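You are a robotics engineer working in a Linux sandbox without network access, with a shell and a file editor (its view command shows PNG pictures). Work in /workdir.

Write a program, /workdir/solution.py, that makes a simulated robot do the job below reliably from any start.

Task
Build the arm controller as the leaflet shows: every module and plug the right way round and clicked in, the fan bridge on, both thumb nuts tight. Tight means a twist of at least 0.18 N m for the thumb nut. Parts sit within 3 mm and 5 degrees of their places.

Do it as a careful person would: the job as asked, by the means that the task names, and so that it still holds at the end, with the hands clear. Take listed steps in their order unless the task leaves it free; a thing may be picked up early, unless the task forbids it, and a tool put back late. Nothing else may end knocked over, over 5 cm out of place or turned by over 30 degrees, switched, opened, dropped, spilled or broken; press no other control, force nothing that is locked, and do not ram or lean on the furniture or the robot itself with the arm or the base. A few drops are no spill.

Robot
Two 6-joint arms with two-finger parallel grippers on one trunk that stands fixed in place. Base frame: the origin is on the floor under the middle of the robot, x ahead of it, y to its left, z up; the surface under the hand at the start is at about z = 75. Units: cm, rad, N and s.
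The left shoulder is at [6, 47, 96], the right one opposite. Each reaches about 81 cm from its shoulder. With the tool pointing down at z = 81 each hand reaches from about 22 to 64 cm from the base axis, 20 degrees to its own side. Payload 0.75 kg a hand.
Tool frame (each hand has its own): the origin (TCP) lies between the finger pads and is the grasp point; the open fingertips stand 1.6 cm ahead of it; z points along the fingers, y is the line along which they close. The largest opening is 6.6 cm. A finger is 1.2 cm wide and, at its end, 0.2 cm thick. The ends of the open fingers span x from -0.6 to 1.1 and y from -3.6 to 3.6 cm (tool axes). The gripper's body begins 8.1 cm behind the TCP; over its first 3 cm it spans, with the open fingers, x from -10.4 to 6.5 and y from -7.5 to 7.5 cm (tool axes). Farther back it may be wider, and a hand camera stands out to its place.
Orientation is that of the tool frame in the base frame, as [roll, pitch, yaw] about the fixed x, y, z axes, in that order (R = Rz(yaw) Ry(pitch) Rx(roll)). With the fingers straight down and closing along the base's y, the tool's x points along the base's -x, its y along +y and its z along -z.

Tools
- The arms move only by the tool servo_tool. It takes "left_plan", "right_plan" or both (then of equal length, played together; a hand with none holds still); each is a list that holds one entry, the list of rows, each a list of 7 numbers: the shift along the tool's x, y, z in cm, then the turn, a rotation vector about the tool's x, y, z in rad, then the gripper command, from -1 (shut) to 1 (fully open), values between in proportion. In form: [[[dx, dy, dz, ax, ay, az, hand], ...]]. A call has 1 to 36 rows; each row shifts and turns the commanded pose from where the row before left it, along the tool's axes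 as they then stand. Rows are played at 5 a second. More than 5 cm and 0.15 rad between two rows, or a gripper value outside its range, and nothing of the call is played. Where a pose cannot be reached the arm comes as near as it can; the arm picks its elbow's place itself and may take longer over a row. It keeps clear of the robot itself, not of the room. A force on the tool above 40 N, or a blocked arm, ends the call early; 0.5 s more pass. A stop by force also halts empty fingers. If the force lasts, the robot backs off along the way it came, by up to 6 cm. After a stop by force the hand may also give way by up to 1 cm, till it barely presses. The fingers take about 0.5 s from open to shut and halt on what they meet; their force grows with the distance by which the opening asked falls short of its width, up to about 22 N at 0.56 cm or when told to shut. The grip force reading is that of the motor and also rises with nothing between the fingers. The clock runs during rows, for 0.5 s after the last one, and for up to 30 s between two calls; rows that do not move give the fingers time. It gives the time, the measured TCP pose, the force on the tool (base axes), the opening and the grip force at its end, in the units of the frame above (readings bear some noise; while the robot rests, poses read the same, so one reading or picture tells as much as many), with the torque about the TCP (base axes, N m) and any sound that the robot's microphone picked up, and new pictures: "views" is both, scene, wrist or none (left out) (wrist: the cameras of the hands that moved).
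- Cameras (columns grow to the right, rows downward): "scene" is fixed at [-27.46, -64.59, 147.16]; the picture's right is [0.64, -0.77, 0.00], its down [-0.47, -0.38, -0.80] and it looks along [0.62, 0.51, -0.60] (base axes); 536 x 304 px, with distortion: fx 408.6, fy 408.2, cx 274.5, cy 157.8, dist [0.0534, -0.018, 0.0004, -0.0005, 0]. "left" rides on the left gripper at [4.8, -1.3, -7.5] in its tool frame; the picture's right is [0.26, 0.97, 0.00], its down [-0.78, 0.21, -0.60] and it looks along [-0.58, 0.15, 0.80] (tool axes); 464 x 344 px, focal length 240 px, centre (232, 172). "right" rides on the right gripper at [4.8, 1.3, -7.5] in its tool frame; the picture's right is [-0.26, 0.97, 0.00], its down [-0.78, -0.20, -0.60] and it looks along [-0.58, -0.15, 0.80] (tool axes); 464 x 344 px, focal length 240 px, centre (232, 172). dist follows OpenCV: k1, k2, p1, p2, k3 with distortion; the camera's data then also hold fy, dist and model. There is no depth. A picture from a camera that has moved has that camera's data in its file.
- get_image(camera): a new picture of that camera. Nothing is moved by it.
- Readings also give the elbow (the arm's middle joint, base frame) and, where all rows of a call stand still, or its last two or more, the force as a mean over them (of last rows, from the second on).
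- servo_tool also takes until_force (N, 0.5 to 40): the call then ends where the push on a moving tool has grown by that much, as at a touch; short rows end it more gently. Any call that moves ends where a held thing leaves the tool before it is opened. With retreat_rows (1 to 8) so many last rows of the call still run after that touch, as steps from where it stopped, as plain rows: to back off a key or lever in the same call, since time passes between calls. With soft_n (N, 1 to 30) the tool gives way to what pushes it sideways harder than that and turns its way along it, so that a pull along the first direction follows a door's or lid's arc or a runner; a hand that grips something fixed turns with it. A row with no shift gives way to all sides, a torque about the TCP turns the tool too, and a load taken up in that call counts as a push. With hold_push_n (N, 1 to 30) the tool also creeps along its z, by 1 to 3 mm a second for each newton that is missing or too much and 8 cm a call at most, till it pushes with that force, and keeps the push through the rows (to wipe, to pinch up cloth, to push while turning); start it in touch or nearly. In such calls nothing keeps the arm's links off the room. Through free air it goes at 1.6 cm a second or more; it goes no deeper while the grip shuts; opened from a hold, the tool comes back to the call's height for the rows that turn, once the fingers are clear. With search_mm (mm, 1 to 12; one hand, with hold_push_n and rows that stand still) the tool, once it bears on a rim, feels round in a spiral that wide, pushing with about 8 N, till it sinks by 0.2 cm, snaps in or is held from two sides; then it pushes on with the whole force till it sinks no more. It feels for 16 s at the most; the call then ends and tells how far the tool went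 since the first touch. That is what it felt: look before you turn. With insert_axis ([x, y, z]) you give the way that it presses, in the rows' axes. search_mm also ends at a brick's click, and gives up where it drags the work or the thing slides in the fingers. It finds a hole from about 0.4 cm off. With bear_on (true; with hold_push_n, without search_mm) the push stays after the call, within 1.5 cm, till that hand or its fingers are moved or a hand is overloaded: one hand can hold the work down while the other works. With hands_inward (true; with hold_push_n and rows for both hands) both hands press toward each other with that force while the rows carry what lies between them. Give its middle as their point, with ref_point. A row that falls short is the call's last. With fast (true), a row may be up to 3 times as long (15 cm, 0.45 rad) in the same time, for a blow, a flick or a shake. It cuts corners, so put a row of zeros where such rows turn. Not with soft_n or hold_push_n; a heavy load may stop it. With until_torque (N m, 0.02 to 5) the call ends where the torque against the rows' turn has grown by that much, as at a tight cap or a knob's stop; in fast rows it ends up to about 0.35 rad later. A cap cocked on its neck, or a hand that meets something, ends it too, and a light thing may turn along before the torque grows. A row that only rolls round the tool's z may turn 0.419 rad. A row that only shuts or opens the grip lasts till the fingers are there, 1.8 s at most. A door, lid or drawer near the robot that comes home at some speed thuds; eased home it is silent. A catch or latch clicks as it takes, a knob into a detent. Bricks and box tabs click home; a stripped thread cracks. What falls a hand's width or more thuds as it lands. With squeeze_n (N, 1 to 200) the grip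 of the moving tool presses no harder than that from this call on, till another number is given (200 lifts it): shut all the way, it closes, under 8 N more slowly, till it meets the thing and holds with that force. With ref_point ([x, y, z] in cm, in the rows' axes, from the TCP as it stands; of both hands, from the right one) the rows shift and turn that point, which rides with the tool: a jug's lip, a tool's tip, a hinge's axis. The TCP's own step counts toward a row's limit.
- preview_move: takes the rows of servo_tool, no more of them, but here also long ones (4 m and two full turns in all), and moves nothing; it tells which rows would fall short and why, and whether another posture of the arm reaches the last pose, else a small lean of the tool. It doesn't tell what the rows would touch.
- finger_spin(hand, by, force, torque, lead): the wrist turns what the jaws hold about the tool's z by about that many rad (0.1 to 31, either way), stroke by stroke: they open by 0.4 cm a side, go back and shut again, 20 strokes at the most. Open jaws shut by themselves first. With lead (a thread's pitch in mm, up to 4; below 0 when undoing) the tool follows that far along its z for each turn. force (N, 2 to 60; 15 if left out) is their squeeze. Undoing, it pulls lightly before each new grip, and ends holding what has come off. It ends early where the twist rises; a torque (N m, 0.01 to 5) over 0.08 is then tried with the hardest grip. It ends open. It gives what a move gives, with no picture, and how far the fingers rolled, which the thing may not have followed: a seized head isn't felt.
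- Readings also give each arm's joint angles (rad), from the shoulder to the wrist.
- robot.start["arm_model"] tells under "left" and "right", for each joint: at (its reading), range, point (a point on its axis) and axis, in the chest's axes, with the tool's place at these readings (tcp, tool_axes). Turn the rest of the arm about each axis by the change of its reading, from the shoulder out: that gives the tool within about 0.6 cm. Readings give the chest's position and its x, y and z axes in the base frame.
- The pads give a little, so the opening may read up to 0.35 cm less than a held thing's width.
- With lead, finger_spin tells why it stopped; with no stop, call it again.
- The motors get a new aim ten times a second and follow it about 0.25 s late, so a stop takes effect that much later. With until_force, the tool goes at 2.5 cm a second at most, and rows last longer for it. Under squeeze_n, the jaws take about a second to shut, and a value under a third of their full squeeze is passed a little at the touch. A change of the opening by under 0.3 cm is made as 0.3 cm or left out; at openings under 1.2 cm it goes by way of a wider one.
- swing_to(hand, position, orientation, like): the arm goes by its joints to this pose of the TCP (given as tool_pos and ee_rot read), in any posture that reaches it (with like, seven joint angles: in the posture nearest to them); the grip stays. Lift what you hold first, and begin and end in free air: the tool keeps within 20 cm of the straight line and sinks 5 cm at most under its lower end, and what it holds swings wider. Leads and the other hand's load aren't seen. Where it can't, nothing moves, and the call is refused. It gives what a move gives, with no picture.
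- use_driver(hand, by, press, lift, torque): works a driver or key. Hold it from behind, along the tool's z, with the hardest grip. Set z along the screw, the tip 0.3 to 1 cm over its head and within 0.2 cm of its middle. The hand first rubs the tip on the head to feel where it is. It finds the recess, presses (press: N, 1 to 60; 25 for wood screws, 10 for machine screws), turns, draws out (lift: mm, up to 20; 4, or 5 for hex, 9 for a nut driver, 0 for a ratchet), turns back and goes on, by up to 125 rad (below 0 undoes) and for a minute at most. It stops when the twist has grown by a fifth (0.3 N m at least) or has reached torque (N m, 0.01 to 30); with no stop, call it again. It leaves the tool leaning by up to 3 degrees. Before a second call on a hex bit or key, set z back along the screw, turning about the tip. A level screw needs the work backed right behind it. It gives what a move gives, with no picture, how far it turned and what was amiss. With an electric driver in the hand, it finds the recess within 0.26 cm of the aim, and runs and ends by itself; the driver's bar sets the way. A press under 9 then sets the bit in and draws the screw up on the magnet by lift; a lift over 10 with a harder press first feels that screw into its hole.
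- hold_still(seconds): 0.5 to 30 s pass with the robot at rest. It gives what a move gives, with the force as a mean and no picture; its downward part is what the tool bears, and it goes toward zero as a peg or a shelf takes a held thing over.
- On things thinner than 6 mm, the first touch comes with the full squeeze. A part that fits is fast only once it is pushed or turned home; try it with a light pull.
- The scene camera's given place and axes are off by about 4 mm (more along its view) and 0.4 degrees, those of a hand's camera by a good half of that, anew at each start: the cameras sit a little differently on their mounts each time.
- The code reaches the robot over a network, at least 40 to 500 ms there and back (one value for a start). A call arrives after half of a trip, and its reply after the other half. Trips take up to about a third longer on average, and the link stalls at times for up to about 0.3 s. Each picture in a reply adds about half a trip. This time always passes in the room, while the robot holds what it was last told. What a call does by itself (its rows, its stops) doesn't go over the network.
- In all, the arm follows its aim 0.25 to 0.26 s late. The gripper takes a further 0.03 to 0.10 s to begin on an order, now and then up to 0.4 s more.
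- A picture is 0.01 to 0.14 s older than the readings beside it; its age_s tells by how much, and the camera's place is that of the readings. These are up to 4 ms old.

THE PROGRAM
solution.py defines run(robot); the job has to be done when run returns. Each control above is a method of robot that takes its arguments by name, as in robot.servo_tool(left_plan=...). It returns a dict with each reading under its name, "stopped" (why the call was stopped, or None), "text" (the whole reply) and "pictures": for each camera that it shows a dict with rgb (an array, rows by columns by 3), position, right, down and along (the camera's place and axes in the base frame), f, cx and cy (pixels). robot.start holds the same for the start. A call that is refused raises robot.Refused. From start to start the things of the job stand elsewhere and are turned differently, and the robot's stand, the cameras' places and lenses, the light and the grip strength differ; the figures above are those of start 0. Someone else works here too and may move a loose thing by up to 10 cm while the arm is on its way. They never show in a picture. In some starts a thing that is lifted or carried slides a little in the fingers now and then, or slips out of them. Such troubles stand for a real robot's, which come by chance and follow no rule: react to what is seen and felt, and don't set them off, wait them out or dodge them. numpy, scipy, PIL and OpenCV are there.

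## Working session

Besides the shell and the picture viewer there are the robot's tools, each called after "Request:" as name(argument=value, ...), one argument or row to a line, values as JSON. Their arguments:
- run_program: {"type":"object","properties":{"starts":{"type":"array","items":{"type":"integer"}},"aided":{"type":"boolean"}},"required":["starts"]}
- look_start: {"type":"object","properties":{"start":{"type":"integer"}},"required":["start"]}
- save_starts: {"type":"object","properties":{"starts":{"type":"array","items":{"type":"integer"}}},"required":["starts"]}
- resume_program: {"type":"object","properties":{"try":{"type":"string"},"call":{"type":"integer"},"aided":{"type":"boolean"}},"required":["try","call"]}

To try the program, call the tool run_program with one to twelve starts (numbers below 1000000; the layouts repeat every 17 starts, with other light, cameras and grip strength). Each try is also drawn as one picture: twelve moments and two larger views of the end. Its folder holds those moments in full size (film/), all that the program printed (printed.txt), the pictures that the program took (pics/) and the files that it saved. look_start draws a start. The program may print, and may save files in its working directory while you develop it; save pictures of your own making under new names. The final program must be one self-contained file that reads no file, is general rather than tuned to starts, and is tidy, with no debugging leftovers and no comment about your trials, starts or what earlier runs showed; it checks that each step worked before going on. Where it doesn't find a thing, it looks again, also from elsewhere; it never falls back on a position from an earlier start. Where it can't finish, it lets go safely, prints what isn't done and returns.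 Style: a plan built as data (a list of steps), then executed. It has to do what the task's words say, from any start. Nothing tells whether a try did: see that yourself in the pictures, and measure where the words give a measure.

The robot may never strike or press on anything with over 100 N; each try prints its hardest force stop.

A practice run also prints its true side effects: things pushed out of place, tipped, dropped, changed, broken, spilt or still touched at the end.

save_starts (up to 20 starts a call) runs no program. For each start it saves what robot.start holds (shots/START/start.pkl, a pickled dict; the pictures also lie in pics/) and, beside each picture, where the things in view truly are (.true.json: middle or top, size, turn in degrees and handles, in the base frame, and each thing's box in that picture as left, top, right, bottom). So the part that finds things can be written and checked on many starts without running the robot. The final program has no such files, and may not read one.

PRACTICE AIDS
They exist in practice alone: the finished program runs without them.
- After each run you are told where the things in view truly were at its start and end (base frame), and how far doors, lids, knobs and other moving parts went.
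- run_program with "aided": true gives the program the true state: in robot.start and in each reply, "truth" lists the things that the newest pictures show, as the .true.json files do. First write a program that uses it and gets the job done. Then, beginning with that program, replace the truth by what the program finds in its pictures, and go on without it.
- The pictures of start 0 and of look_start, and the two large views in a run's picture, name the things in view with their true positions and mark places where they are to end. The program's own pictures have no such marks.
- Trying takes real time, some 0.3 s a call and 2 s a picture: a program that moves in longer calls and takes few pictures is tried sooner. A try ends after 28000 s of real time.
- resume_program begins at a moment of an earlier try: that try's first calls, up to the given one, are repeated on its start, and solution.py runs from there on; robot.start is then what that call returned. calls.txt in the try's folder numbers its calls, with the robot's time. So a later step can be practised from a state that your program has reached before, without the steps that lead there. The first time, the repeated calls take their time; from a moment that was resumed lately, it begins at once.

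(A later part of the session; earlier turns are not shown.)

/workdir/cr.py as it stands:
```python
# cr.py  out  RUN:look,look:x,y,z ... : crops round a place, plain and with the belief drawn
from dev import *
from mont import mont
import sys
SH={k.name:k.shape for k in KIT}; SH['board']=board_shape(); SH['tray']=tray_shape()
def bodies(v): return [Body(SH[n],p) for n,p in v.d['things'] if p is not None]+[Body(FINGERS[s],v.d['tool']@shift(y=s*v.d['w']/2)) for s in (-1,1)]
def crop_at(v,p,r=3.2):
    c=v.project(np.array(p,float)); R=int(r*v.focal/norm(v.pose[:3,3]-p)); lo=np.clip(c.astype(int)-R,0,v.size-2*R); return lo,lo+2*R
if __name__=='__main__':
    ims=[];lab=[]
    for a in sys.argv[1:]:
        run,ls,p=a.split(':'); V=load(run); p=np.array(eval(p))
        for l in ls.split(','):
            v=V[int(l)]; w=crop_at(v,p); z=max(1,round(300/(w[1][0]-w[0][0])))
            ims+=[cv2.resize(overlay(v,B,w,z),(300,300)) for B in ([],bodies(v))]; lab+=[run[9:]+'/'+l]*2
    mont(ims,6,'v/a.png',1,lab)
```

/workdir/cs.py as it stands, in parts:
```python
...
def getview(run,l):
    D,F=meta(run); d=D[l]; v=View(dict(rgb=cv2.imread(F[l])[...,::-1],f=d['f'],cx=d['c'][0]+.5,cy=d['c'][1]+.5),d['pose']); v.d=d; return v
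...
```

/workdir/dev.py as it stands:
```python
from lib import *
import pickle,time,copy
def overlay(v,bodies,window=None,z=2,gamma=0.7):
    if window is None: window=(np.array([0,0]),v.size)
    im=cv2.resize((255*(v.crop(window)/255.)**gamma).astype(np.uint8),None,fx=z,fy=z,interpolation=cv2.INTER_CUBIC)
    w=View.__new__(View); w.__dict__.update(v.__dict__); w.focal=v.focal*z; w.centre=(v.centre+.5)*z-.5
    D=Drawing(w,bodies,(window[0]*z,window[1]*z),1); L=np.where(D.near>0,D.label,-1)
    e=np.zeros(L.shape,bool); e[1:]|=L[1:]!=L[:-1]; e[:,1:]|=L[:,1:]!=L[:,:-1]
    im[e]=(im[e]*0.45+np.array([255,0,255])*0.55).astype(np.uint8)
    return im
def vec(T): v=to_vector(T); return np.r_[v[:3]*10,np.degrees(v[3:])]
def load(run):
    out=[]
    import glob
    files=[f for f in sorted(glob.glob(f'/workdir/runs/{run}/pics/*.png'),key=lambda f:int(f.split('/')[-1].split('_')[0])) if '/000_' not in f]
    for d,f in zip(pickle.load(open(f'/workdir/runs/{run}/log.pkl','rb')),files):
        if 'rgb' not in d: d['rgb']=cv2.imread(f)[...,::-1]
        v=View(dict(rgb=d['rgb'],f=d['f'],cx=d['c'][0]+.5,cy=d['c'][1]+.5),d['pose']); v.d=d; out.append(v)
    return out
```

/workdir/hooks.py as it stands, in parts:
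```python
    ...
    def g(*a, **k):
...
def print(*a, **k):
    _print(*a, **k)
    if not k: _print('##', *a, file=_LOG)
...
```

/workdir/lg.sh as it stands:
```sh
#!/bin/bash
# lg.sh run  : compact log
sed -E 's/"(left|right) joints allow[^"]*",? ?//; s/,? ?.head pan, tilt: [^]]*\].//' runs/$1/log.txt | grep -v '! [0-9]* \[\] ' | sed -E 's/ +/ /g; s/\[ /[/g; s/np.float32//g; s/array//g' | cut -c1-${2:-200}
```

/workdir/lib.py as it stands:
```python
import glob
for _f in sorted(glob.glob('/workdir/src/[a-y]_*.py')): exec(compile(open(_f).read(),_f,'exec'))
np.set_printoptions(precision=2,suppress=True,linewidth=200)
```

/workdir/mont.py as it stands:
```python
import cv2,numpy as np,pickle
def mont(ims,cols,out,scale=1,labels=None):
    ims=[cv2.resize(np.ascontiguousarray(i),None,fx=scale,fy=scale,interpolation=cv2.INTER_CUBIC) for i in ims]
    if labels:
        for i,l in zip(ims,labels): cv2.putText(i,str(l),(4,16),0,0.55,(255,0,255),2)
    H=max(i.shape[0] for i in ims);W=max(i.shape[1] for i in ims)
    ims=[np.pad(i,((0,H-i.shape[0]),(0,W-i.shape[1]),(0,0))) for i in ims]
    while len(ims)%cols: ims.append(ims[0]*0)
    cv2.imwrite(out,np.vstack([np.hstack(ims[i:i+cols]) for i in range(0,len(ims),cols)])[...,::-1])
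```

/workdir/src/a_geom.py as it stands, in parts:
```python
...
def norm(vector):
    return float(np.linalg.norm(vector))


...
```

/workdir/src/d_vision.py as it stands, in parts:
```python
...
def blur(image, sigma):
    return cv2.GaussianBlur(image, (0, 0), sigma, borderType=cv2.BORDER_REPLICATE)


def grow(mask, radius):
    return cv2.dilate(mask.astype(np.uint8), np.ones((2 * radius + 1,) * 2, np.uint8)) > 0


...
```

Request:
run_program(
  starts=[18,19,21,25,27,28,29,30,31,39],
)

```text
start 18: the program ran to its end; ended at 2294 s after 1328 calls; force stops 0; side effects: wc bridge on the floor; picture: runs/032_start18/film.png
truly, at the start (base frame, cm): fan bridge middle [53.2, 10.0, 76.2], turned -90.0 degrees; processor module middle [51.5, 28.0, 76.3], turned -90.0 degrees; regulator module middle [52.5, -4.0, 76.4], turned -90.0 degrees; relay middle [52.5, -11.0, 76.6], turned -90.0 degrees; driver module middle [45.0, 23.5, 76.5], turned -90.0 degrees; driver module middle [45.0, 30.5, 76.5], turned -90.0 degrees; driver module middle [38.5, 23.5, 76.5], turned -90.0 degrees; terminal plug middle [38.0, -3.5, 76.5], turned -90.0 degrees; terminal plug middle [38.0, -10.5, 76.5], turned -90.0 degrees; thumb nut middle [45.2, -3.5, 76.1], turned -90.0 degrees; thumb nut middle [45.2, -10.5, 76.1], turned -90.0 degrees; controller board middle [42.7, 10.0, 78.4], turned -90.0 degrees; antistatic work tray middle [45.5, 10.0, 75.5], turned -90.0 degrees; motor power cord middle [66.3, 29.2, 75.8]; controller leaflet middle [50.0, -41.8, 88.3], turned -93.0 degrees; barrel power plug middle [67.0, 9.7, 76.1], turned -124.0 degrees
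truly, at the end (base frame, cm): processor module middle [45.3, 13.6, 78.1], turned -91.0 degrees; regulator module middle [45.3, 7.8, 78.1], turned -90.0 degrees; relay middle [46.3, 3.4, 78.3], turned -90.0 degrees; driver module middle [40.2, 15.4, 78.2], turned -89.0 degrees; driver module middle [40.2, 11.7, 78.2], turned -90.0 degrees; driver module middle [40.2, 8.0, 78.2], turned -90.0 degrees; terminal plug middle [41.9, 4.4, 78.2], turned -90.0 degrees; thumb nut middle [45.1, -3.5, 76.1], turned -90.0 degrees; thumb nut middle [45.2, -10.5, 76.1], turned -90.0 degrees; controller leaflet middle [50.0, -41.8, 88.3], turned -93.0 degrees; controller board middle [42.7, 10.0, 78.4], turned -90.0 degrees; motor power cord middle [66.3, 29.2, 75.8]; antistatic work tray middle [45.5, 10.0, 75.5], turned -90.0 degrees; bench power switch middle [67.5, 50.0, 78.1], turned to 10.0 degrees (shut -10.0, open 10.0); table tennis ball middle [71.5, -39.5, 77.4], turned -90.0 degrees
truly, parts that move: bench power switch turns from -10 (shut) to 10 (open) degrees: 10 at the start, 10 to 10 on the way, 10 at the end
setback: the regulator slipped out of the fingers
setback: the red driver has not clicked home
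setback: the yellow driver slipped out of the fingers
setback: the terminal plug slipped out of the fingers
setback: the fan bridge slipped out of the fingers
setback: no fan bridge is to be found within reach
setback: no fan bridge is to be found within reach
setback: no fan bridge is to be found within reach
setback: no fan bridge is to be found within reach
setback: no fan bridge is to be found within reach
not done: the fan bridge, the first thumb nut, the second thumb nut
cpu 786 looks 184

start 19: the program ran to its end; ended at 2035 s after 897 calls; force stops 0; side effects: none; picture: runs/032_start19/film.png
truly, at the start (base frame, cm): fan bridge middle [48.2, 5.0, 76.2], turned -90.0 degrees; processor module middle [46.5, 23.0, 76.3], turned -90.0 degrees; regulator module middle [47.5, -9.0, 76.4], turned -90.0 degrees; relay middle [47.5, -16.0, 76.6], turned -90.0 degrees; driver module middle [40.0, 18.5, 76.5], turned -90.0 degrees; driver module middle [40.0, 25.5, 76.5], turned -90.0 degrees; driver module middle [33.5, 18.5, 76.5], turned -90.0 degrees; terminal plug middle [33.0, -8.5, 76.5], turned -90.0 degrees; terminal plug middle [33.0, -15.5, 76.5], turned -90.0 degrees; thumb nut middle [40.2, -8.5, 76.1], turned -90.0 degrees; thumb nut middle [40.2, -15.5, 76.1], turned -90.0 degrees; controller board middle [37.7, 5.0, 78.4], turned -90.0 degrees; antistatic work tray middle [40.5, 5.0, 75.5], turned -90.0 degrees; controller leaflet middle [42.1, -44.3, 88.3], turned -101.0 degrees; table tennis ball middle [68.7, -18.0, 81.6], turned -90.0 degrees; barrel power plug middle [62.0, 4.7, 76.1], turned -124.0 degrees
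truly, at the end (base frame, cm): fan bridge middle [47.7, 4.9, 76.2], turned -90.0 degrees; processor module middle [40.3, 8.6, 78.1], turned -90.0 degrees; regulator module middle [40.3, 2.8, 78.1], turned -90.0 degrees; relay middle [41.3, -1.6, 78.3], turned -90.0 degrees; driver module middle [35.2, 10.4, 78.2], turned -90.0 degrees; driver module middle [35.2, 6.7, 78.2], turned -90.0 degrees; driver module middle [35.2, 3.0, 78.2], turned -90.0 degrees; terminal plug middle [36.9, -0.6, 78.2], turned -90.0 degrees; terminal plug middle [33.4, -1.2, 78.2], turned -90.0 degrees; thumb nut middle [40.2, -8.5, 76.1], turned -90.0 degrees; thumb nut middle [40.2, -15.5, 76.1], turned -90.0 degrees; controller leaflet middle [42.1, -44.3, 88.3], turned -101.0 degrees; bench power switch middle [62.5, 45.0, 78.1], turned to 10.0 degrees (shut -10.0, open 10.0); table tennis ball middle [68.7, -18.0, 81.6], turned -90.0 degrees; motor power cord middle [61.3, 24.2, 75.8]; table tennis ball middle [66.5, -44.5, 77.4], turned -90.0 degrees
truly, parts that move: bench power switch turns from -10 (shut) to 10 (open) degrees: 10 at the start, 10 to 10 on the way, 10 at the end
setback: the relay slipped out of the fingers
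setback: the terminal plug slipped out of the fingers
setback: the fan bridge slipped out of the fingers
setback: no fan bridge is to be found within reach
setback: no fan bridge is to be found within reach
setback: no fan bridge is to be found within reach
setback: no fan bridge is to be found within reach
setback: no fan bridge is to be found within reach
not done: the fan bridge, the first thumb nut, the second thumb nut
cpu 1114 looks 142

start 21: the program ran to its end; ended at 1784 s after 1380 calls; force stops 1, the hardest at 40 N; side effects: none; picture: runs/032_start21/film.png
truly, at the start (base frame, cm): fan bridge middle [53.2, 10.0, 76.2], turned -90.0 degrees; processor module middle [51.5, 28.0, 76.3], turned -90.0 degrees; regulator module middle [52.5, -4.0, 76.4], turned -90.0 degrees; relay middle [52.5, -11.0, 76.6], turned -90.0 degrees; driver module middle [45.0, 23.5, 76.5], turned -90.0 degrees; driver module middle [45.0, 30.5, 76.5], turned -90.0 degrees; driver module middle [38.5, 23.5, 76.5], turned -90.0 degrees; terminal plug middle [38.0, -3.5, 76.5], turned -90.0 degrees; terminal plug middle [38.0, -10.5, 76.5], turned -90.0 degrees; thumb nut middle [45.2, -3.5, 76.1], turned -90.0 degrees; thumb nut middle [45.2, -10.5, 76.1], turned -90.0 degrees; controller board middle [42.7, 10.0, 78.4], turned -90.0 degrees; antistatic work tray middle [45.5, 10.0, 75.5], turned -90.0 degrees; motor power cord middle [66.3, 29.2, 75.8]
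truly, at the end (base frame, cm): fan bridge middle [45.0, 13.9, 80.8], turned -75.0 degrees; processor module middle [45.7, 17.9, 78.1], turned -75.0 degrees; relay middle [49.3, 8.3, 78.3], turned -75.0 degrees; driver module middle [40.3, 18.3, 78.2], turned -75.0 degrees; driver module middle [41.3, 14.7, 78.2], turned -75.0 degrees; driver module middle [42.2, 11.1, 78.2], turned -75.0 degrees; terminal plug middle [44.8, 8.1, 78.2], turned -75.0 degrees; terminal plug middle [41.6, 6.6, 78.2], turned -75.0 degrees; thumb nut middle [42.8, 21.5, 81.1], turned 30.0 degrees; thumb nut middle [47.0, 6.4, 81.6], turned -49.0 degrees; controller leaflet middle [50.1, -40.7, 88.3], turned -97.0 degrees; controller board middle [44.1, 13.7, 78.4], turned -75.0 degrees; motor power cord middle [66.3, 29.2, 75.8]; antistatic work tray middle [45.5, 10.0, 75.5], turned -90.0 degrees
truly, parts that move: bench power switch turns from -10 (shut) to 10 (open) degrees: 10 at the start, 10 to 10 on the way, 10 at the end
setback: the regulator slipped out of the fingers
setback: the white driver slipped out of the fingers
setback: the thumb nut is not to be seen in its place
setback: the board is not where it was
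setback: the board is nowhere to be seen
setback: the board is nowhere to be seen
setback: the board is nowhere to be seen
setback: the board is nowhere to be seen
not done: the second thumb nut
cpu 240 looks 172

start 25: the program ran to its end; ended at 2104 s after 1421 calls; force stops 1, the hardest at 40 N; side effects: none; picture: runs/032_start25/film.png
truly, at the start (base frame, cm): fan bridge middle [48.2, 10.0, 76.2], turned -90.0 degrees; processor module middle [46.5, 28.0, 76.3], turned -90.0 degrees; regulator module middle [47.5, -4.0, 76.4], turned -90.0 degrees; relay middle [47.5, -11.0, 76.6], turned -90.0 degrees; driver module middle [40.0, 23.5, 76.5], turned -90.0 degrees; driver module middle [40.0, 30.5, 76.5], turned -90.0 degrees; driver module middle [33.5, 23.5, 76.5], turned -90.0 degrees; terminal plug middle [33.0, -3.5, 76.5], turned -90.0 degrees; terminal plug middle [33.0, -10.5, 76.5], turned -90.0 degrees; thumb nut middle [40.2, -3.5, 76.1], turned -90.0 degrees; thumb nut middle [40.2, -10.5, 76.1], turned -90.0 degrees; controller board middle [37.7, 10.0, 78.4], turned -90.0 degrees; antistatic work tray middle [40.5, 10.0, 75.5], turned -90.0 degrees; controller leaflet middle [45.5, -40.6, 88.3], turned -97.0 degrees; table tennis ball middle [68.7, -13.0, 81.6], turned -90.0 degrees; barrel power plug middle [62.0, 9.7, 76.1], turned -124.0 degrees
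truly, at the end (base frame, cm): fan bridge middle [38.3, 9.8, 80.8], turned -91.0 degrees; processor module middle [40.1, 13.4, 78.1], turned -92.0 degrees; regulator module middle [40.0, 7.6, 78.1], turned -92.0 degrees; relay middle [40.9, 3.2, 78.3], turned -92.0 degrees; driver module middle [35.1, 15.3, 78.2], turned -92.0 degrees; driver module middle [35.0, 11.6, 78.2], turned -91.0 degrees; driver module middle [34.9, 7.9, 78.2], turned -91.0 degrees; terminal plug middle [36.6, 4.3, 78.2], turned -92.0 degrees; terminal plug middle [33.0, 3.8, 78.2], turned -92.0 degrees; thumb nut middle [38.4, 17.7, 81.1], turned 63.0 degrees; thumb nut middle [38.1, 2.0, 81.1], turned -25.0 degrees; controller leaflet middle [45.5, -40.6, 88.3], turned -97.0 degrees; motor power cord middle [61.3, 29.2, 75.8]; controller board middle [37.5, 9.9, 78.4], turned -91.0 degrees; ball tray middle [66.0, -44.0, 76.4], turned -90.0 degrees; motor power adapter middle [69.7, 49.4, 79.9], turned -90.0 degrees
setback: the processor slipped out of the fingers
setback: the regulator slipped out of the fingers
setback: the relay slipped out of the fingers
setback: the red driver slipped out of the fingers
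setback: the thumb nut slipped out of the fingers
the controller is built
cpu 199 looks 137

start 27: the program ran to its end; ended at 1707 s after 1087 calls; force stops 0; side effects: none; picture: runs/032_start27/film.png
truly, at the start (base frame, cm): fan bridge middle [43.2, 20.0, 76.2], turned -90.0 degrees; processor module middle [41.5, 38.0, 76.3], turned -90.0 degrees; regulator module middle [42.5, 6.0, 76.4], turned -90.0 degrees; relay middle [42.5, -1.0, 76.6], turned -90.0 degrees; driver module middle [35.0, 33.5, 76.5], turned -90.0 degrees; driver module middle [35.0, 40.5, 76.5], turned -90.0 degrees; driver module middle [28.5, 33.5, 76.5], turned -90.0 degrees; terminal plug middle [28.0, 6.5, 76.5], turned -90.0 degrees; terminal plug middle [28.0, -0.5, 76.5], turned -90.0 degrees; thumb nut middle [35.2, 6.5, 76.1], turned -90.0 degrees; thumb nut middle [35.2, -0.5, 76.1], turned -90.0 degrees; controller board middle [32.7, 20.0, 78.4], turned -90.0 degrees; antistatic work tray middle [35.5, 20.0, 75.5], turned -90.0 degrees; controller leaflet middle [43.4, -29.2, 88.3], turned -102.0 degrees; motor power cord middle [56.3, 39.2, 75.8]; table tennis ball middle [63.7, -3.0, 81.6], turned -90.0 degrees
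truly, at the end (base frame, cm): fan bridge middle [33.3, 20.0, 80.8], turned -89.0 degrees; processor module middle [35.0, 23.7, 78.1], turned -89.0 degrees; relay middle [36.1, 13.5, 78.3], turned -91.0 degrees; driver module middle [29.9, 25.4, 78.2], turned -89.0 degrees; driver module middle [29.9, 21.7, 78.2], turned -89.0 degrees; driver module middle [30.0, 18.0, 78.2], turned -89.0 degrees; terminal plug middle [28.2, 13.8, 78.2], turned -90.0 degrees; thumb nut middle [33.2, 27.9, 81.1], turned -103.0 degrees; thumb nut middle [33.3, 12.2, 81.1], turned 84.0 degrees; controller leaflet middle [43.4, -29.2, 88.3], turned -102.0 degrees; table tennis ball middle [59.8, -38.0, 77.4], turned -90.0 degrees; motor power cord middle [56.3, 39.2, 75.8]; ball tray middle [61.0, -34.0, 76.4], turned -90.0 degrees; controller board middle [32.5, 20.1, 78.4], turned -90.0 degrees; antistatic work tray middle [35.5, 20.0, 75.5], turned -90.0 degrees; barrel power jack middle [59.6, 17.9, 76.0], turned -124.0 degrees
setback: the regulator slipped out of the fingers
setback: the white driver slipped out of the fingers
setback: the terminal plug slipped out of the fingers
setback: the thumb nut slipped out of the fingers
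the controller is built
cpu 132 looks 111

start 28: the program ran to its end; ended at 2302 s after 1518 calls; force stops 0; side effects: none; picture: runs/032_start28/film.png
truly, at the start (base frame, cm): fan bridge middle [48.2, 10.0, 76.2], turned -90.0 degrees; processor module middle [46.5, 28.0, 76.3], turned -90.0 degrees; regulator module middle [47.5, -4.0, 76.4], turned -90.0 degrees; relay middle [47.5, -11.0, 76.6], turned -90.0 degrees; driver module middle [40.0, 23.5, 76.5], turned -90.0 degrees; driver module middle [40.0, 30.5, 76.5], turned -90.0 degrees; driver module middle [33.5, 23.5, 76.5], turned -90.0 degrees; terminal plug middle [33.0, -3.5, 76.5], turned -90.0 degrees; terminal plug middle [33.0, -10.5, 76.5], turned -90.0 degrees; thumb nut middle [40.2, -3.5, 76.1], turned -90.0 degrees; thumb nut middle [40.2, -10.5, 76.1], turned -90.0 degrees; controller board middle [37.7, 10.0, 78.4], turned -90.0 degrees; antistatic work tray middle [40.5, 10.0, 75.5], turned -90.0 degrees; motor power cord middle [61.3, 29.2, 75.8]; barrel power plug middle [62.0, 9.7, 76.1], turned -124.0 degrees; barrel power jack middle [64.6, 7.9, 76.0], turned -124.0 degrees
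truly, at the end (base frame, cm): fan bridge middle [38.4, 9.9, 80.8], turned -89.0 degrees; processor module middle [40.1, 13.6, 78.1], turned -89.0 degrees; regulator module middle [40.2, 7.8, 78.1], turned -90.0 degrees; relay middle [41.2, 3.4, 78.3], turned -89.0 degrees; driver module middle [34.9, 15.3, 78.2], turned -89.0 degrees; driver module middle [35.0, 11.6, 78.2], turned -89.0 degrees; driver module middle [35.0, 7.9, 78.2], turned -89.0 degrees; terminal plug middle [33.3, 3.7, 78.2], turned -90.0 degrees; terminal plug middle [36.8, 4.3, 78.2], turned -91.0 degrees; thumb nut middle [38.2, 17.8, 81.1], turned -114.0 degrees; thumb nut middle [38.4, 2.1, 81.1], turned -28.0 degrees; controller leaflet middle [48.4, -39.2, 88.3], turned -102.0 degrees; motor power cord middle [61.3, 29.2, 75.8]; table tennis ball middle [66.5, -39.5, 77.4], turned -90.0 degrees; controller board middle [37.5, 10.0, 78.4], turned -89.0 degrees; antistatic work tray middle [40.5, 10.0, 75.5], turned -90.0 degrees
setback: the processor slipped out of the fingers
setback: the terminal plug slipped out of the fingers
setback: the fingers do not get down beside the terminal plug
setback: the thumb nut slipped out of the fingers
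the controller is built
cpu 184 looks 138

start 29: the program ran to its end; ended at 1850 s after 1202 calls; force stops 0; side effects: none; picture: runs/032_start29/film.png
truly, at the start (base frame, cm): fan bridge middle [53.2, 5.0, 76.2], turned -90.0 degrees; processor module middle [51.5, 23.0, 76.3], turned -90.0 degrees; regulator module middle [52.5, -9.0, 76.4], turned -90.0 degrees; relay middle [52.5, -16.0, 76.6], turned -90.0 degrees; driver module middle [45.0, 18.5, 76.5], turned -90.0 degrees; driver module middle [45.0, 25.5, 76.5], turned -90.0 degrees; driver module middle [38.5, 18.5, 76.5], turned -90.0 degrees; terminal plug middle [38.0, -8.5, 76.5], turned -90.0 degrees; terminal plug middle [38.0, -15.5, 76.5], turned -90.0 degrees; thumb nut middle [45.2, -8.5, 76.1], turned -90.0 degrees; thumb nut middle [45.2, -15.5, 76.1], turned -90.0 degrees; controller board middle [42.7, 5.0, 78.4], turned -90.0 degrees; antistatic work tray middle [45.5, 5.0, 75.5], turned -90.0 degrees; motor power cord middle [66.3, 24.2, 75.8]; barrel power plug middle [67.0, 4.7, 76.1], turned -124.0 degrees; controller leaflet middle [53.4, -44.2, 88.3], turned -102.0 degrees
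truly, at the end (base frame, cm): fan bridge middle [43.5, 5.0, 80.8], turned -89.0 degrees; processor module middle [45.2, 8.6, 78.1], turned -90.0 degrees; regulator module middle [45.3, 2.8, 78.1], turned -90.0 degrees; relay middle [46.3, -1.6, 78.3], turned -91.0 degrees; driver module middle [40.1, 10.4, 78.2], turned -89.0 degrees; driver module middle [40.1, 6.7, 78.2], turned -89.0 degrees; driver module middle [40.2, 3.0, 78.2], turned -89.0 degrees; terminal plug middle [41.9, -0.6, 78.2], turned -90.0 degrees; terminal plug middle [38.4, -1.2, 78.2], turned -90.0 degrees; thumb nut middle [43.4, 12.9, 81.1], turned -53.0 degrees; thumb nut middle [43.5, -2.8, 81.1], turned -41.0 degrees; controller leaflet middle [53.4, -44.2, 88.3], turned -102.0 degrees; bench power switch middle [67.5, 45.0, 78.1], turned to 10.0 degrees (shut -10.0, open 10.0); motor power cord middle [66.3, 24.2, 75.8]; table tennis ball middle [73.7, -18.0, 81.6], turned -90.0 degrees; controller board middle [42.6, 5.0, 78.4], turned -90.0 degrees
truly, parts that move: bench power switch turns from -10 (shut) to 10 (open) degrees: 10 at the start, 10 to 10 on the way, 10 at the end
setback: the red driver slipped out of the fingers
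setback: the white driver slipped out of the fingers
setback: the terminal plug slipped out of the fingers
the controller is built
cpu 202 looks 115

start 30: the program ran to its end; ended at 1021 s after 549 calls; force stops 3, the hardest at 46 N; side effects: wc driver c is still touched; picture: runs/032_start30/film.png
truly, at the start (base frame, cm): fan bridge middle [43.2, 10.0, 76.2], turned -90.0 degrees; processor module middle [41.5, 28.0, 76.3], turned -90.0 degrees; regulator module middle [42.5, -4.0, 76.4], turned -90.0 degrees; relay middle [42.5, -11.0, 76.6], turned -90.0 degrees; driver module middle [35.0, 23.5, 76.5], turned -90.0 degrees; driver module middle [35.0, 30.5, 76.5], turned -90.0 degrees; driver module middle [28.5, 23.5, 76.5], turned -90.0 degrees; terminal plug middle [28.0, -3.5, 76.5], turned -90.0 degrees; terminal plug middle [28.0, -10.5, 76.5], turned -90.0 degrees; thumb nut middle [35.2, -3.5, 76.1], turned -90.0 degrees; thumb nut middle [35.2, -10.5, 76.1], turned -90.0 degrees; controller board middle [32.7, 10.0, 78.4], turned -90.0 degrees; antistatic work tray middle [35.5, 10.0, 75.5], turned -90.0 degrees; motor power cord middle [56.3, 29.2, 75.8]; controller leaflet middle [43.4, -39.2, 88.3], turned -102.0 degrees; table tennis ball middle [63.7, -13.0, 81.6], turned -90.0 degrees
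truly, at the end (base frame, cm): fan bridge middle [43.2, 10.0, 76.2], turned -90.0 degrees; processor module middle [35.3, 13.6, 78.1], turned -89.0 degrees; regulator module middle [35.3, 7.8, 78.1], turned -91.0 degrees; relay middle [36.3, 3.4, 78.3], turned -90.0 degrees; driver module middle [30.2, 15.4, 78.2], turned -90.0 degrees; driver module middle [30.2, 11.7, 78.2], turned -90.0 degrees; terminal plug middle [28.0, -3.5, 76.5], turned -90.0 degrees; terminal plug middle [28.0, -10.5, 76.5], turned -90.0 degrees; thumb nut middle [35.2, -3.5, 76.1], turned -90.0 degrees; thumb nut middle [35.2, -10.5, 76.1], turned -90.0 degrees; controller leaflet middle [33.3, -36.1, 88.3], turned -90.0 degrees; motor power cord middle [56.3, 29.2, 75.8]; table tennis ball middle [61.5, -39.5, 77.4], turned -90.0 degrees; table tennis ball middle [59.8, -48.0, 77.4], turned -90.0 degrees; table tennis ball middle [63.7, -13.0, 81.6], turned -90.0 degrees; motor power adapter middle [64.7, 49.4, 79.9], turned -90.0 degrees
truly, parts that move: bench power switch turns from -10 (shut) to 10 (open) degrees: 10 at the start, 10 to 10 on the way, 10 at the end
setback: the yellow driver slipped out of the fingers
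setback: the white driver slipped out of the fingers
setback: no white driver is to be found within reach
setback: no white driver is to be found within reach
setback: the right arm was stopped: stopped in row 6 (right hand): the force on the tool passed its limit at 40 N (the readings are from after the stop); the commanded pose is now the measured one
setback: the right arm was stopped: stopped in row 4 (right hand): the force on the tool passed its limit at 40 N (the readings are from after the stop); the commanded pose is now the measured one
setback: the right arm was stopped: stopped in row 6 (right hand): the force on the tool passed its limit at 46 N (the readings are from after the stop); the commanded pose is now the measured one
not done: the GRIP driver, the inner terminal plug, the outer terminal plug, the fan bridge, the first thumb nut, the second thumb nut
cpu 296 looks 87

start 31: the program ran to its end; ended at 2347 s after 1626 calls; force stops 0; side effects: none; picture: runs/032_start31/film.png
truly, at the start (base frame, cm): fan bridge middle [43.2, 20.0, 76.2], turned -90.0 degrees; processor module middle [41.5, 38.0, 76.3], turned -90.0 degrees; regulator module middle [42.5, 6.0, 76.4], turned -90.0 degrees; relay middle [42.5, -1.0, 76.6], turned -90.0 degrees; driver module middle [35.0, 33.5, 76.5], turned -90.0 degrees; driver module middle [35.0, 40.5, 76.5], turned -90.0 degrees; driver module middle [28.5, 33.5, 76.5], turned -90.0 degrees; terminal plug middle [28.0, 6.5, 76.5], turned -90.0 degrees; terminal plug middle [28.0, -0.5, 76.5], turned -90.0 degrees; thumb nut middle [35.2, 6.5, 76.1], turned -90.0 degrees; thumb nut middle [35.2, -0.5, 76.1], turned -90.0 degrees; controller board middle [32.7, 20.0, 78.4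], turned -90.0 degrees; antistatic work tray middle [35.5, 20.0, 75.5], turned -90.0 degrees; controller leaflet middle [43.4, -29.2, 88.3], turned -102.0 degrees; table tennis ball middle [63.7, -3.0, 81.6], turned -90.0 degrees; taped wire joint middle [59.1, 14.6, 75.5], turned -104.0 degrees
truly, at the end (base frame, cm): fan bridge middle [33.0, 20.1, 80.8], turned -89.0 degrees; processor module middle [34.7, 23.9, 78.1], turned -89.0 degrees; relay middle [36.0, 13.7, 78.3], turned -89.0 degrees; driver module middle [29.6, 25.5, 78.2], turned -88.0 degrees; driver module middle [29.7, 21.8, 78.2], turned -89.0 degrees; driver module middle [29.8, 18.1, 78.2], turned -88.0 degrees; terminal plug middle [28.1, 13.9, 78.2], turned -89.0 degrees; terminal plug middle [31.6, 14.6, 78.2], turned -89.0 degrees; thumb nut middle [32.8, 28.0, 81.1], turned -105.0 degrees; thumb nut middle [33.2, 12.4, 81.1], turned -127.0 degrees; controller leaflet middle [43.4, -29.2, 88.3], turned -102.0 degrees; table tennis ball middle [59.8, -38.0, 77.4], turned -90.0 degrees; motor power cord middle [56.3, 39.2, 75.8]; ball tray middle [61.0, -34.0, 76.4], turned -90.0 degrees; controller board middle [32.2, 20.2, 78.4], turned -88.0 degrees; antistatic work tray middle [35.5, 20.0, 75.5], turned -90.0 degrees
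truly, parts that move: tool box clasp turns from 0 (shut) to 80 (open) degrees: 0 at the start, 0 to 0 on the way, 0 at the end
setback: the processor slipped out of the fingers
setback: the terminal plug slipped out of the fingers
setback: no grip brings the terminal plug to its place
setback: the thumb nut slipped out of the fingers
the controller is built
cpu 302 looks 175

start 39: the program ran to its end; ended at 219 s after 125 calls; force stops 0; side effects: none; picture: runs/032_start39/film.png
truly, at the start (base frame, cm): fan bridge middle [38.2, 10.0, 76.2], turned -90.0 degrees; processor module middle [36.5, 28.0, 76.3], turned -90.0 degrees; regulator module middle [37.5, -4.0, 76.4], turned -90.0 degrees; relay middle [37.5, -11.0, 76.6], turned -90.0 degrees; driver module middle [30.0, 23.5, 76.5], turned -90.0 degrees; driver module middle [30.0, 30.5, 76.5], turned -90.0 degrees; driver module middle [23.5, 23.5, 76.5], turned -90.0 degrees; terminal plug middle [23.0, -3.5, 76.5], turned -90.0 degrees; terminal plug middle [23.0, -10.5, 76.5], turned -90.0 degrees; thumb nut middle [30.2, -3.5, 76.1], turned -90.0 degrees; thumb nut middle [30.2, -10.5, 76.1], turned -90.0 degrees; motor power cord middle [51.3, 29.2, 75.8]; barrel power plug middle [52.0, 9.7, 76.1], turned -124.0 degrees; antistatic work tray middle [30.5, 10.0, 75.5], turned -90.0 degrees; controller board middle [27.7, 10.0, 78.4], turned -90.0 degrees; barrel power jack middle [54.6, 7.9, 76.0], turned -124.0 degrees
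truly, at the end (base frame, cm): fan bridge middle [38.2, 10.0, 76.2], turned -90.0 degrees; processor module middle [36.5, 28.0, 76.3], turned -90.0 degrees; regulator module middle [37.5, -4.0, 76.4], turned -90.0 degrees; relay middle [37.5, -11.0, 76.6], turned -90.0 degrees; driver module middle [30.0, 23.5, 76.5], turned -90.0 degrees; driver module middle [30.0, 30.5, 76.5], turned -90.0 degrees; driver module middle [23.5, 23.5, 76.5], turned -90.0 degrees; terminal plug middle [23.0, -3.5, 76.5], turned -90.0 degrees; terminal plug middle [23.0, -10.5, 76.5], turned -90.0 degrees; thumb nut middle [30.2, -3.5, 76.1], turned -90.0 degrees; thumb nut middle [30.2, -10.5, 76.1], turned -90.0 degrees; controller leaflet middle [37.6, -39.3, 88.3], turned -98.0 degrees; motor power cord middle [51.3, 29.2, 75.8]; table tennis ball middle [56.5, -39.5, 77.4], turned -90.0 degrees; bench power switch middle [52.5, 50.0, 78.1], turned to 10.0 degrees (shut -10.0, open 10.0); motor power adapter middle [59.7, 49.4, 79.9], turned -90.0 degrees
truly, parts that move: bench power switch turns from -10 (shut) to 10 (open) degrees: 10 at the start, 10 to 10 on the way, 10 at the end
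setback: the tray is not to be made out
setback: the tray is not to be made out
setback: the tray is not to be made out
setback: the tray is not to be made out
setback: the tray is not to be made out
setback: the tray is not to be made out
not done: looking over the kit, the processor, the regulator, the relay, the BASE driver, the LIFT driver, the GRIP driver, the inner terminal plug, the outer terminal plug, the fan bridge, the first thumb nut, the second thumb nut
cpu 17 looks 58
```

```bash
cd /workdir && export OMP_NUM_THREADS=1 && ./lg.sh 032_start39 150 | head -24; python3 - <<'E'
from cs import *
ims=[];lab=[]
for l in (0,1,4,5,6,7,8,9):
    v=getview('032_start39',l); red, green, blue = blur(v.image, 1.5).transpose(2, 0, 1)
    m=(blue > 1.3 * red) & (green > 1.17 * red) & (blue > 1.06 * green) & (blue > 60)
    im=v.image.astype(np.uint8).copy(); e=m^grow(m,1); im[e]=(255,0,255); ims.append(im); lab.append(l)
mont(ims,4,'v/a.png',1,lab)
E
```

```text
== look_over_kit () t 0
 look 1 left board 0.44 [1. -5.6 2.3 -1.3 -0.6 0.3] sd [2.2 2.3 0.8]
 look 1 left board 0.76 [3.3 -7.6 3.4 -1.7 -1.1 0.3] sd [1.6 1.5 0.6]
 look 1 left board 0.76 [3.3 -7.6 3.4 -1.7 -1.1 0.3] sd [1.6 1.5 0.6]
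 look 1 left board 0.76 [3.3 -7.6 3.4 -1.7 -1.1 0.3] sd [1.6 1.5 0.6]
 look 1 left board 0.77 [0.6 -2.4 0.1 -0.3 -0.5 0. ] sd [0.9 1. 0.4]
 look 2 left board 0.69 [3.4 0.9 -0.7 0.2 -0.6 0.1] sd [0.4 0.5 0.3]
 look 3 left board 0.71 [0.5 -1.5 -0.1 -0.4 0.3 0.2] sd [0.3 0.4 0.2]
 look 4 left board 0.76 [-0.4 0.1 0.1 -0.1 -0.1 -0.1] sd [0.6 0.7 0.4]
 look 5 left board 0.83 [-2.8 0.1 -1.2 -0.1 -0. 0.1] sd [0.8 0.5 0.8]
 look 6 left board 0.68 [0.7 -0.8 -1.8 0. -0. -0.1] sd [0.7 0.5 0.9]
 look 7 left board 0.70 [-0.3 -0. 0.2 -0. -0. -0. ] sd [0.7 0.8 0.6]
 look 8 left board 0.69 [-0.2 -0.1 -0.2 0.1 -0. -0. ] sd [0.8 0.8 0.8]
 look 9 left board 0.79 [0.2 -0.2 -0.1 0. -0. -0. ] sd [0.8 0.8 1. ]
 look 10 left board 0.79 [-0.2 0.2 0.1 -0.1 -0. -0.1] sd [0.7 0.8 0.5]
 look 11 left board 0.75 [-0.2 0.2 0.1 -0.1 0. -0. ] sd [0.9 0.8 1. ]
 look 12 left board 0.73 [0.1 -0.1 -0.4 -0.1 0.1 -0. ] sd [0.7 0.6 0.7]
## setback: the tray is not to be made out
 look 13 left board 0.77 [-0. -0.4 0.3 -0. 0.1 -0.1] sd [0.6 0.7 0.4]
 look 14 left board 0.84 [-0.2 0.1 -0.4 0.1 -0. 0.2] sd [0.7 0.5 0.6]
 look 15 left board 0.66 [0.5 -0.2 -0.8 -0.1 0. -0. ] sd [0.7 0.5 0.7]
 look 16 left board 0.70 [-0.5 -0.1 0.3 0. -0. 0. ] sd [0.7 0.7 0.5]
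 look 17 left board 0.70 [-0.1 -0. -0.1 0.1 -0. -0. ] sd [0.8 0.8 0.7]
 look 18 left board 0.79 [-0. -0.1 -0.1 0. -0.1 -0. ] sd [0.8 0.7 0.8]
```

View /workdir/v/a.png

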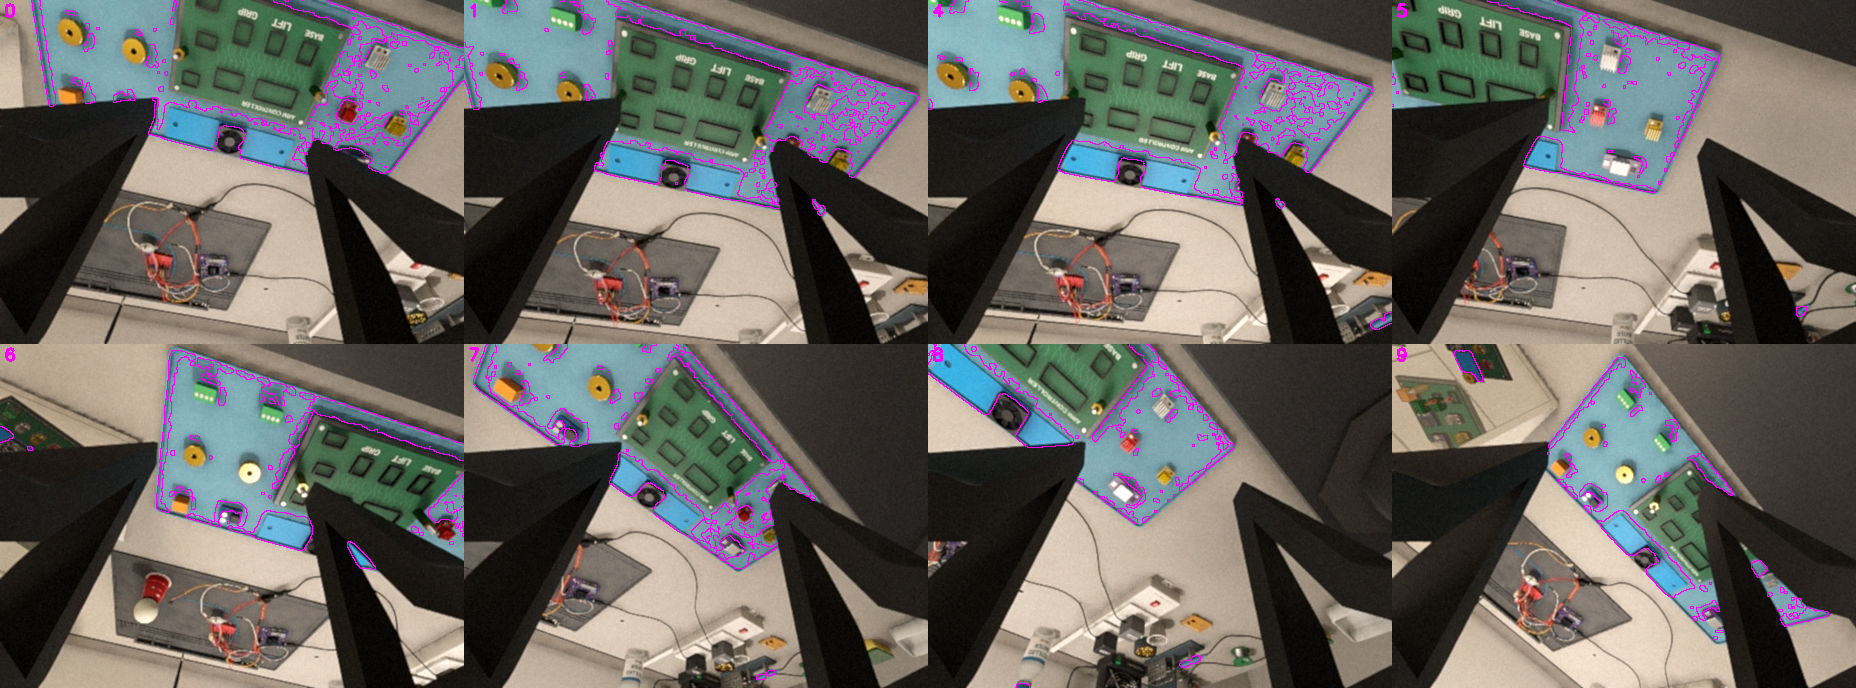

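Request:
save_starts(
  starts=[39,200,201,202,203,204,205,206,207,208,209,210,211,212,213,214,215,216,217,218],
)

```text
shots/39: start.pkl, pics/000_scene.true.json, pics/000_right.true.json, pics/000_left.true.json
shots/200: start.pkl, pics/000_scene.true.json, pics/000_right.true.json, pics/000_left.true.json
shots/201: start.pkl, pics/000_scene.true.json, pics/000_right.true.json, pics/000_left.true.json
shots/202: start.pkl, pics/000_scene.true.json, pics/000_right.true.json, pics/000_left.true.json
shots/203: start.pkl, pics/000_scene.true.json, pics/000_right.true.json, pics/000_left.true.json
shots/204: start.pkl, pics/000_scene.true.json, pics/000_right.true.json, pics/000_left.true.json
shots/205: start.pkl, pics/000_scene.true.json, pics/000_right.true.json, pics/000_left.true.json
shots/206: start.pkl, pics/000_scene.true.json, pics/000_right.true.json, pics/000_left.true.json
shots/207: start.pkl, pics/000_scene.true.json, pics/000_right.true.json, pics/000_left.true.json
shots/208: start.pkl, pics/000_scene.true.json, pics/000_right.true.json, pics/000_left.true.json
shots/209: start.pkl, pics/000_scene.true.json, pics/000_right.true.json, pics/000_left.true.json
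shots/210: start.pkl, pics/000_scene.true.json, pics/000_right.true.json, pics/000_left.true.json
shots/211: start.pkl, pics/000_scene.true.json, pics/000_right.true.json, pics/000_left.true.json
shots/212: start.pkl, pics/000_scene.true.json, pics/000_right.true.json, pics/000_left.true.json
shots/213: start.pkl, pics/000_scene.true.json, pics/000_right.true.json, pics/000_left.true.json
shots/214: start.pkl, pics/000_scene.true.json, pics/000_right.true.json, pics/000_left.true.json
shots/215: start.pkl, pics/000_scene.true.json, pics/000_right.true.json, pics/000_left.true.json
shots/216: start.pkl, pics/000_scene.true.json, pics/000_right.true.json, pics/000_left.true.json
shots/217: start.pkl, pics/000_scene.true.json, pics/000_right.true.json, pics/000_left.true.json
shots/218: start.pkl, pics/000_scene.true.json, pics/000_right.true.json, pics/000_left.true.json
```

Request:
save_starts(
  starts=[219,220,221,222,223,224,225,226,227,228,229,230,231,232,233,234,235,236,237,238],
)

```text
shots/219: start.pkl, pics/000_scene.true.json, pics/000_right.true.json, pics/000_left.true.json
shots/220: start.pkl, pics/000_scene.true.json, pics/000_right.true.json, pics/000_left.true.json
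shots/221: start.pkl, pics/000_scene.true.json, pics/000_right.true.json, pics/000_left.true.json
shots/222: start.pkl, pics/000_scene.true.json, pics/000_right.true.json, pics/000_left.true.json
shots/223: start.pkl, pics/000_scene.true.json, pics/000_right.true.json, pics/000_left.true.json
shots/224: start.pkl, pics/000_scene.true.json, pics/000_right.true.json, pics/000_left.true.json
shots/225: start.pkl, pics/000_scene.true.json, pics/000_right.true.json, pics/000_left.true.json
shots/226: start.pkl, pics/000_scene.true.json, pics/000_right.true.json, pics/000_left.true.json
shots/227: start.pkl, pics/000_scene.true.json, pics/000_right.true.json, pics/000_left.true.json
shots/228: start.pkl, pics/000_scene.true.json, pics/000_right.true.json, pics/000_left.true.json
shots/229: start.pkl, pics/000_scene.true.json, pics/000_right.true.json, pics/000_left.true.json
shots/230: start.pkl, pics/000_scene.true.json, pics/000_right.true.json, pics/000_left.true.json
shots/231: start.pkl, pics/000_scene.true.json, pics/000_right.true.json, pics/000_left.true.json
shots/232: start.pkl, pics/000_scene.true.json, pics/000_right.true.json, pics/000_left.true.json
shots/233: start.pkl, pics/000_scene.true.json, pics/000_right.true.json, pics/000_left.true.json
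shots/234: start.pkl, pics/000_scene.true.json, pics/000_right.true.json, pics/000_left.true.json
shots/235: start.pkl, pics/000_scene.true.json, pics/000_right.true.json, pics/000_left.true.json
shots/236: start.pkl, pics/000_scene.true.json, pics/000_right.true.json, pics/000_left.true.json
shots/237: start.pkl, pics/000_scene.true.json, pics/000_right.true.json, pics/000_left.true.json
shots/238: start.pkl, pics/000_scene.true.json, pics/000_right.true.json, pics/000_left.true.json
```

Request:
save_starts(
  starts=[239,240,241,242,243,244,245,246,247,248,249,250,251,252,253,254,255,256,257,258],
)

```text
shots/239: start.pkl, pics/000_scene.true.json, pics/000_right.true.json, pics/000_left.true.json
shots/240: start.pkl, pics/000_scene.true.json, pics/000_right.true.json, pics/000_left.true.json
shots/241: start.pkl, pics/000_scene.true.json, pics/000_right.true.json, pics/000_left.true.json
shots/242: start.pkl, pics/000_scene.true.json, pics/000_right.true.json, pics/000_left.true.json
shots/243: start.pkl, pics/000_scene.true.json, pics/000_right.true.json, pics/000_left.true.json
shots/244: start.pkl, pics/000_scene.true.json, pics/000_right.true.json, pics/000_left.true.json
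shots/245: start.pkl, pics/000_scene.true.json, pics/000_right.true.json, pics/000_left.true.json
shots/246: start.pkl, pics/000_scene.true.json, pics/000_right.true.json, pics/000_left.true.json
shots/247: start.pkl, pics/000_scene.true.json, pics/000_right.true.json, pics/000_left.true.json
shots/248: start.pkl, pics/000_scene.true.json, pics/000_right.true.json, pics/000_left.true.json
shots/249: start.pkl, pics/000_scene.true.json, pics/000_right.true.json, pics/000_left.true.json
shots/250: start.pkl, pics/000_scene.true.json, pics/000_right.true.json, pics/000_left.true.json
shots/251: start.pkl, pics/000_scene.true.json, pics/000_right.true.json, pics/000_left.true.json
shots/252: start.pkl, pics/000_scene.true.json, pics/000_right.true.json, pics/000_left.true.json
shots/253: start.pkl, pics/000_scene.true.json, pics/000_right.true.json, pics/000_left.true.json
shots/254: start.pkl, pics/000_scene.true.json, pics/000_right.true.json, pics/000_left.true.json
shots/255: start.pkl, pics/000_scene.true.json, pics/000_right.true.json, pics/000_left.true.json
shots/256: start.pkl, pics/000_scene.true.json, pics/000_right.true.json, pics/000_left.true.json
shots/257: start.pkl, pics/000_scene.true.json, pics/000_right.true.json, pics/000_left.true.json
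shots/258: start.pkl, pics/000_scene.true.json, pics/000_right.true.json, pics/000_left.true.json
```

```bash
cd /workdir && export OMP_NUM_THREADS=1 && cat > t16.py <<'E'
from dev import *
from mont import mont
import glob,json,os
S=sorted(int(d) for d in os.listdir('shots'))
def pics(s): return pickle.load(open(f'shots/{s}/start.pkl','rb'))['pictures']
def grey(im):
    p=blur(im.astype(np.float32),1.5)[::2,::2].reshape(-1,3); m=p.mean(1)
    p=p[(m>np.percentile(m,50))&(p.max(1)<250)]; c=np.log(p/p.mean(1,keepdims=True)+1e-3)
    centre=np.zeros(3)
    for r in (0.3,0.2,0.12,0.08,0.05):
        k=np.linalg.norm(c-centre,axis=1)<r; centre=np.median(c[k],0)
    return np.median(p[k],0),k.mean()
if __name__=='__main__':
    rows=[]
    for s in S:
        P=pics(s); rows.append([s]+[x for h in ('left','right') for g,f in [grey(P[h]['rgb'])] for x in (g[1],g[0]/g[1],g[2]/g[1],f)])
    R=np.array(rows); print(np.percentile(R[:,1:],[0,5,25,50,75,95,100],axis=0)); print(R[R[:,0]==39]); print(np.corrcoef(R[:,1:].T)[:3,4:7])
    order=np.argsort(R[:,2]/R[:,3]); o2=np.argsort(R[:,1]); o3=np.argsort(R[:,2]*R[:,3])
    pick=[int(R[i,0]) for i in [*order[:3],*order[-3:],*o2[:2],*o2[-2:],o3[0],o3[-1]]]
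    mont([cv2.resize(pics(s)['left']['rgb'],None,fx=.75,fy=.75) for s in pick],6,'v/a.png',1,pick)
E
python3 t16.py; cat shots/200/pics/000_left.true.json | head -c 600
```

```text
[[132.44   0.97   0.9    0.64 102.23   0.97   0.89   0.64]
 [146.33   1.     0.91   0.69 138.89   0.98   0.91   0.71]
 [157.11   1.02   0.95   0.73 151.2    1.02   0.94   0.74]
 [167.88   1.04   0.97   0.78 166.19   1.04   0.96   0.76]
 [179.72   1.05   0.99   0.86 175.32   1.06   0.98   0.79]
 [194.09   1.08   1.01   0.95 196.55   1.08   1.     0.82]
 [205.56   1.11   1.03   1.   218.85   1.09   1.03   0.83]]
[[ 39.   181.01   1.09   0.9    0.98 161.09   1.07   0.9    0.76]]
[[ 0.53  0.02 -0.14]
 [ 0.02  0.02 -0.11]
 [ 0.02  0.01  0.48]]
{"time_s": 0.0, "things": [{"name": "fan bridge", "centre": [43.2, 10.0, 76.2], "size": [18.0, 4.4, 1.6], "yaw": -90.0, "tilt": 0, "foot_top_z": [75.4, 77.0], "box": [89, 67, 205, 124]}, {"name": "processor module", "centre": [41.5, 28.0, 76.3], "size": [5.2, 2.4, 1.9], "yaw": -90.0, "tilt": 0, "foot_top_z": [75.4, 77.3], "box": [240, 106, 274, 127]}, {"name": "regulator module", "centre": [42.5, -4.0, 76.4], "size": [3.4, 2.2, 1.9], "yaw": -90.0, "tilt": 0, "foot_top_z": [75.4, 77.3], "box": [39, 57, 67, 79]}, {"name": "relay", "centre": [42.5, -11.0, 76.6], "size": [2.0, 1.6, 2.4], "yaw": -9
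```

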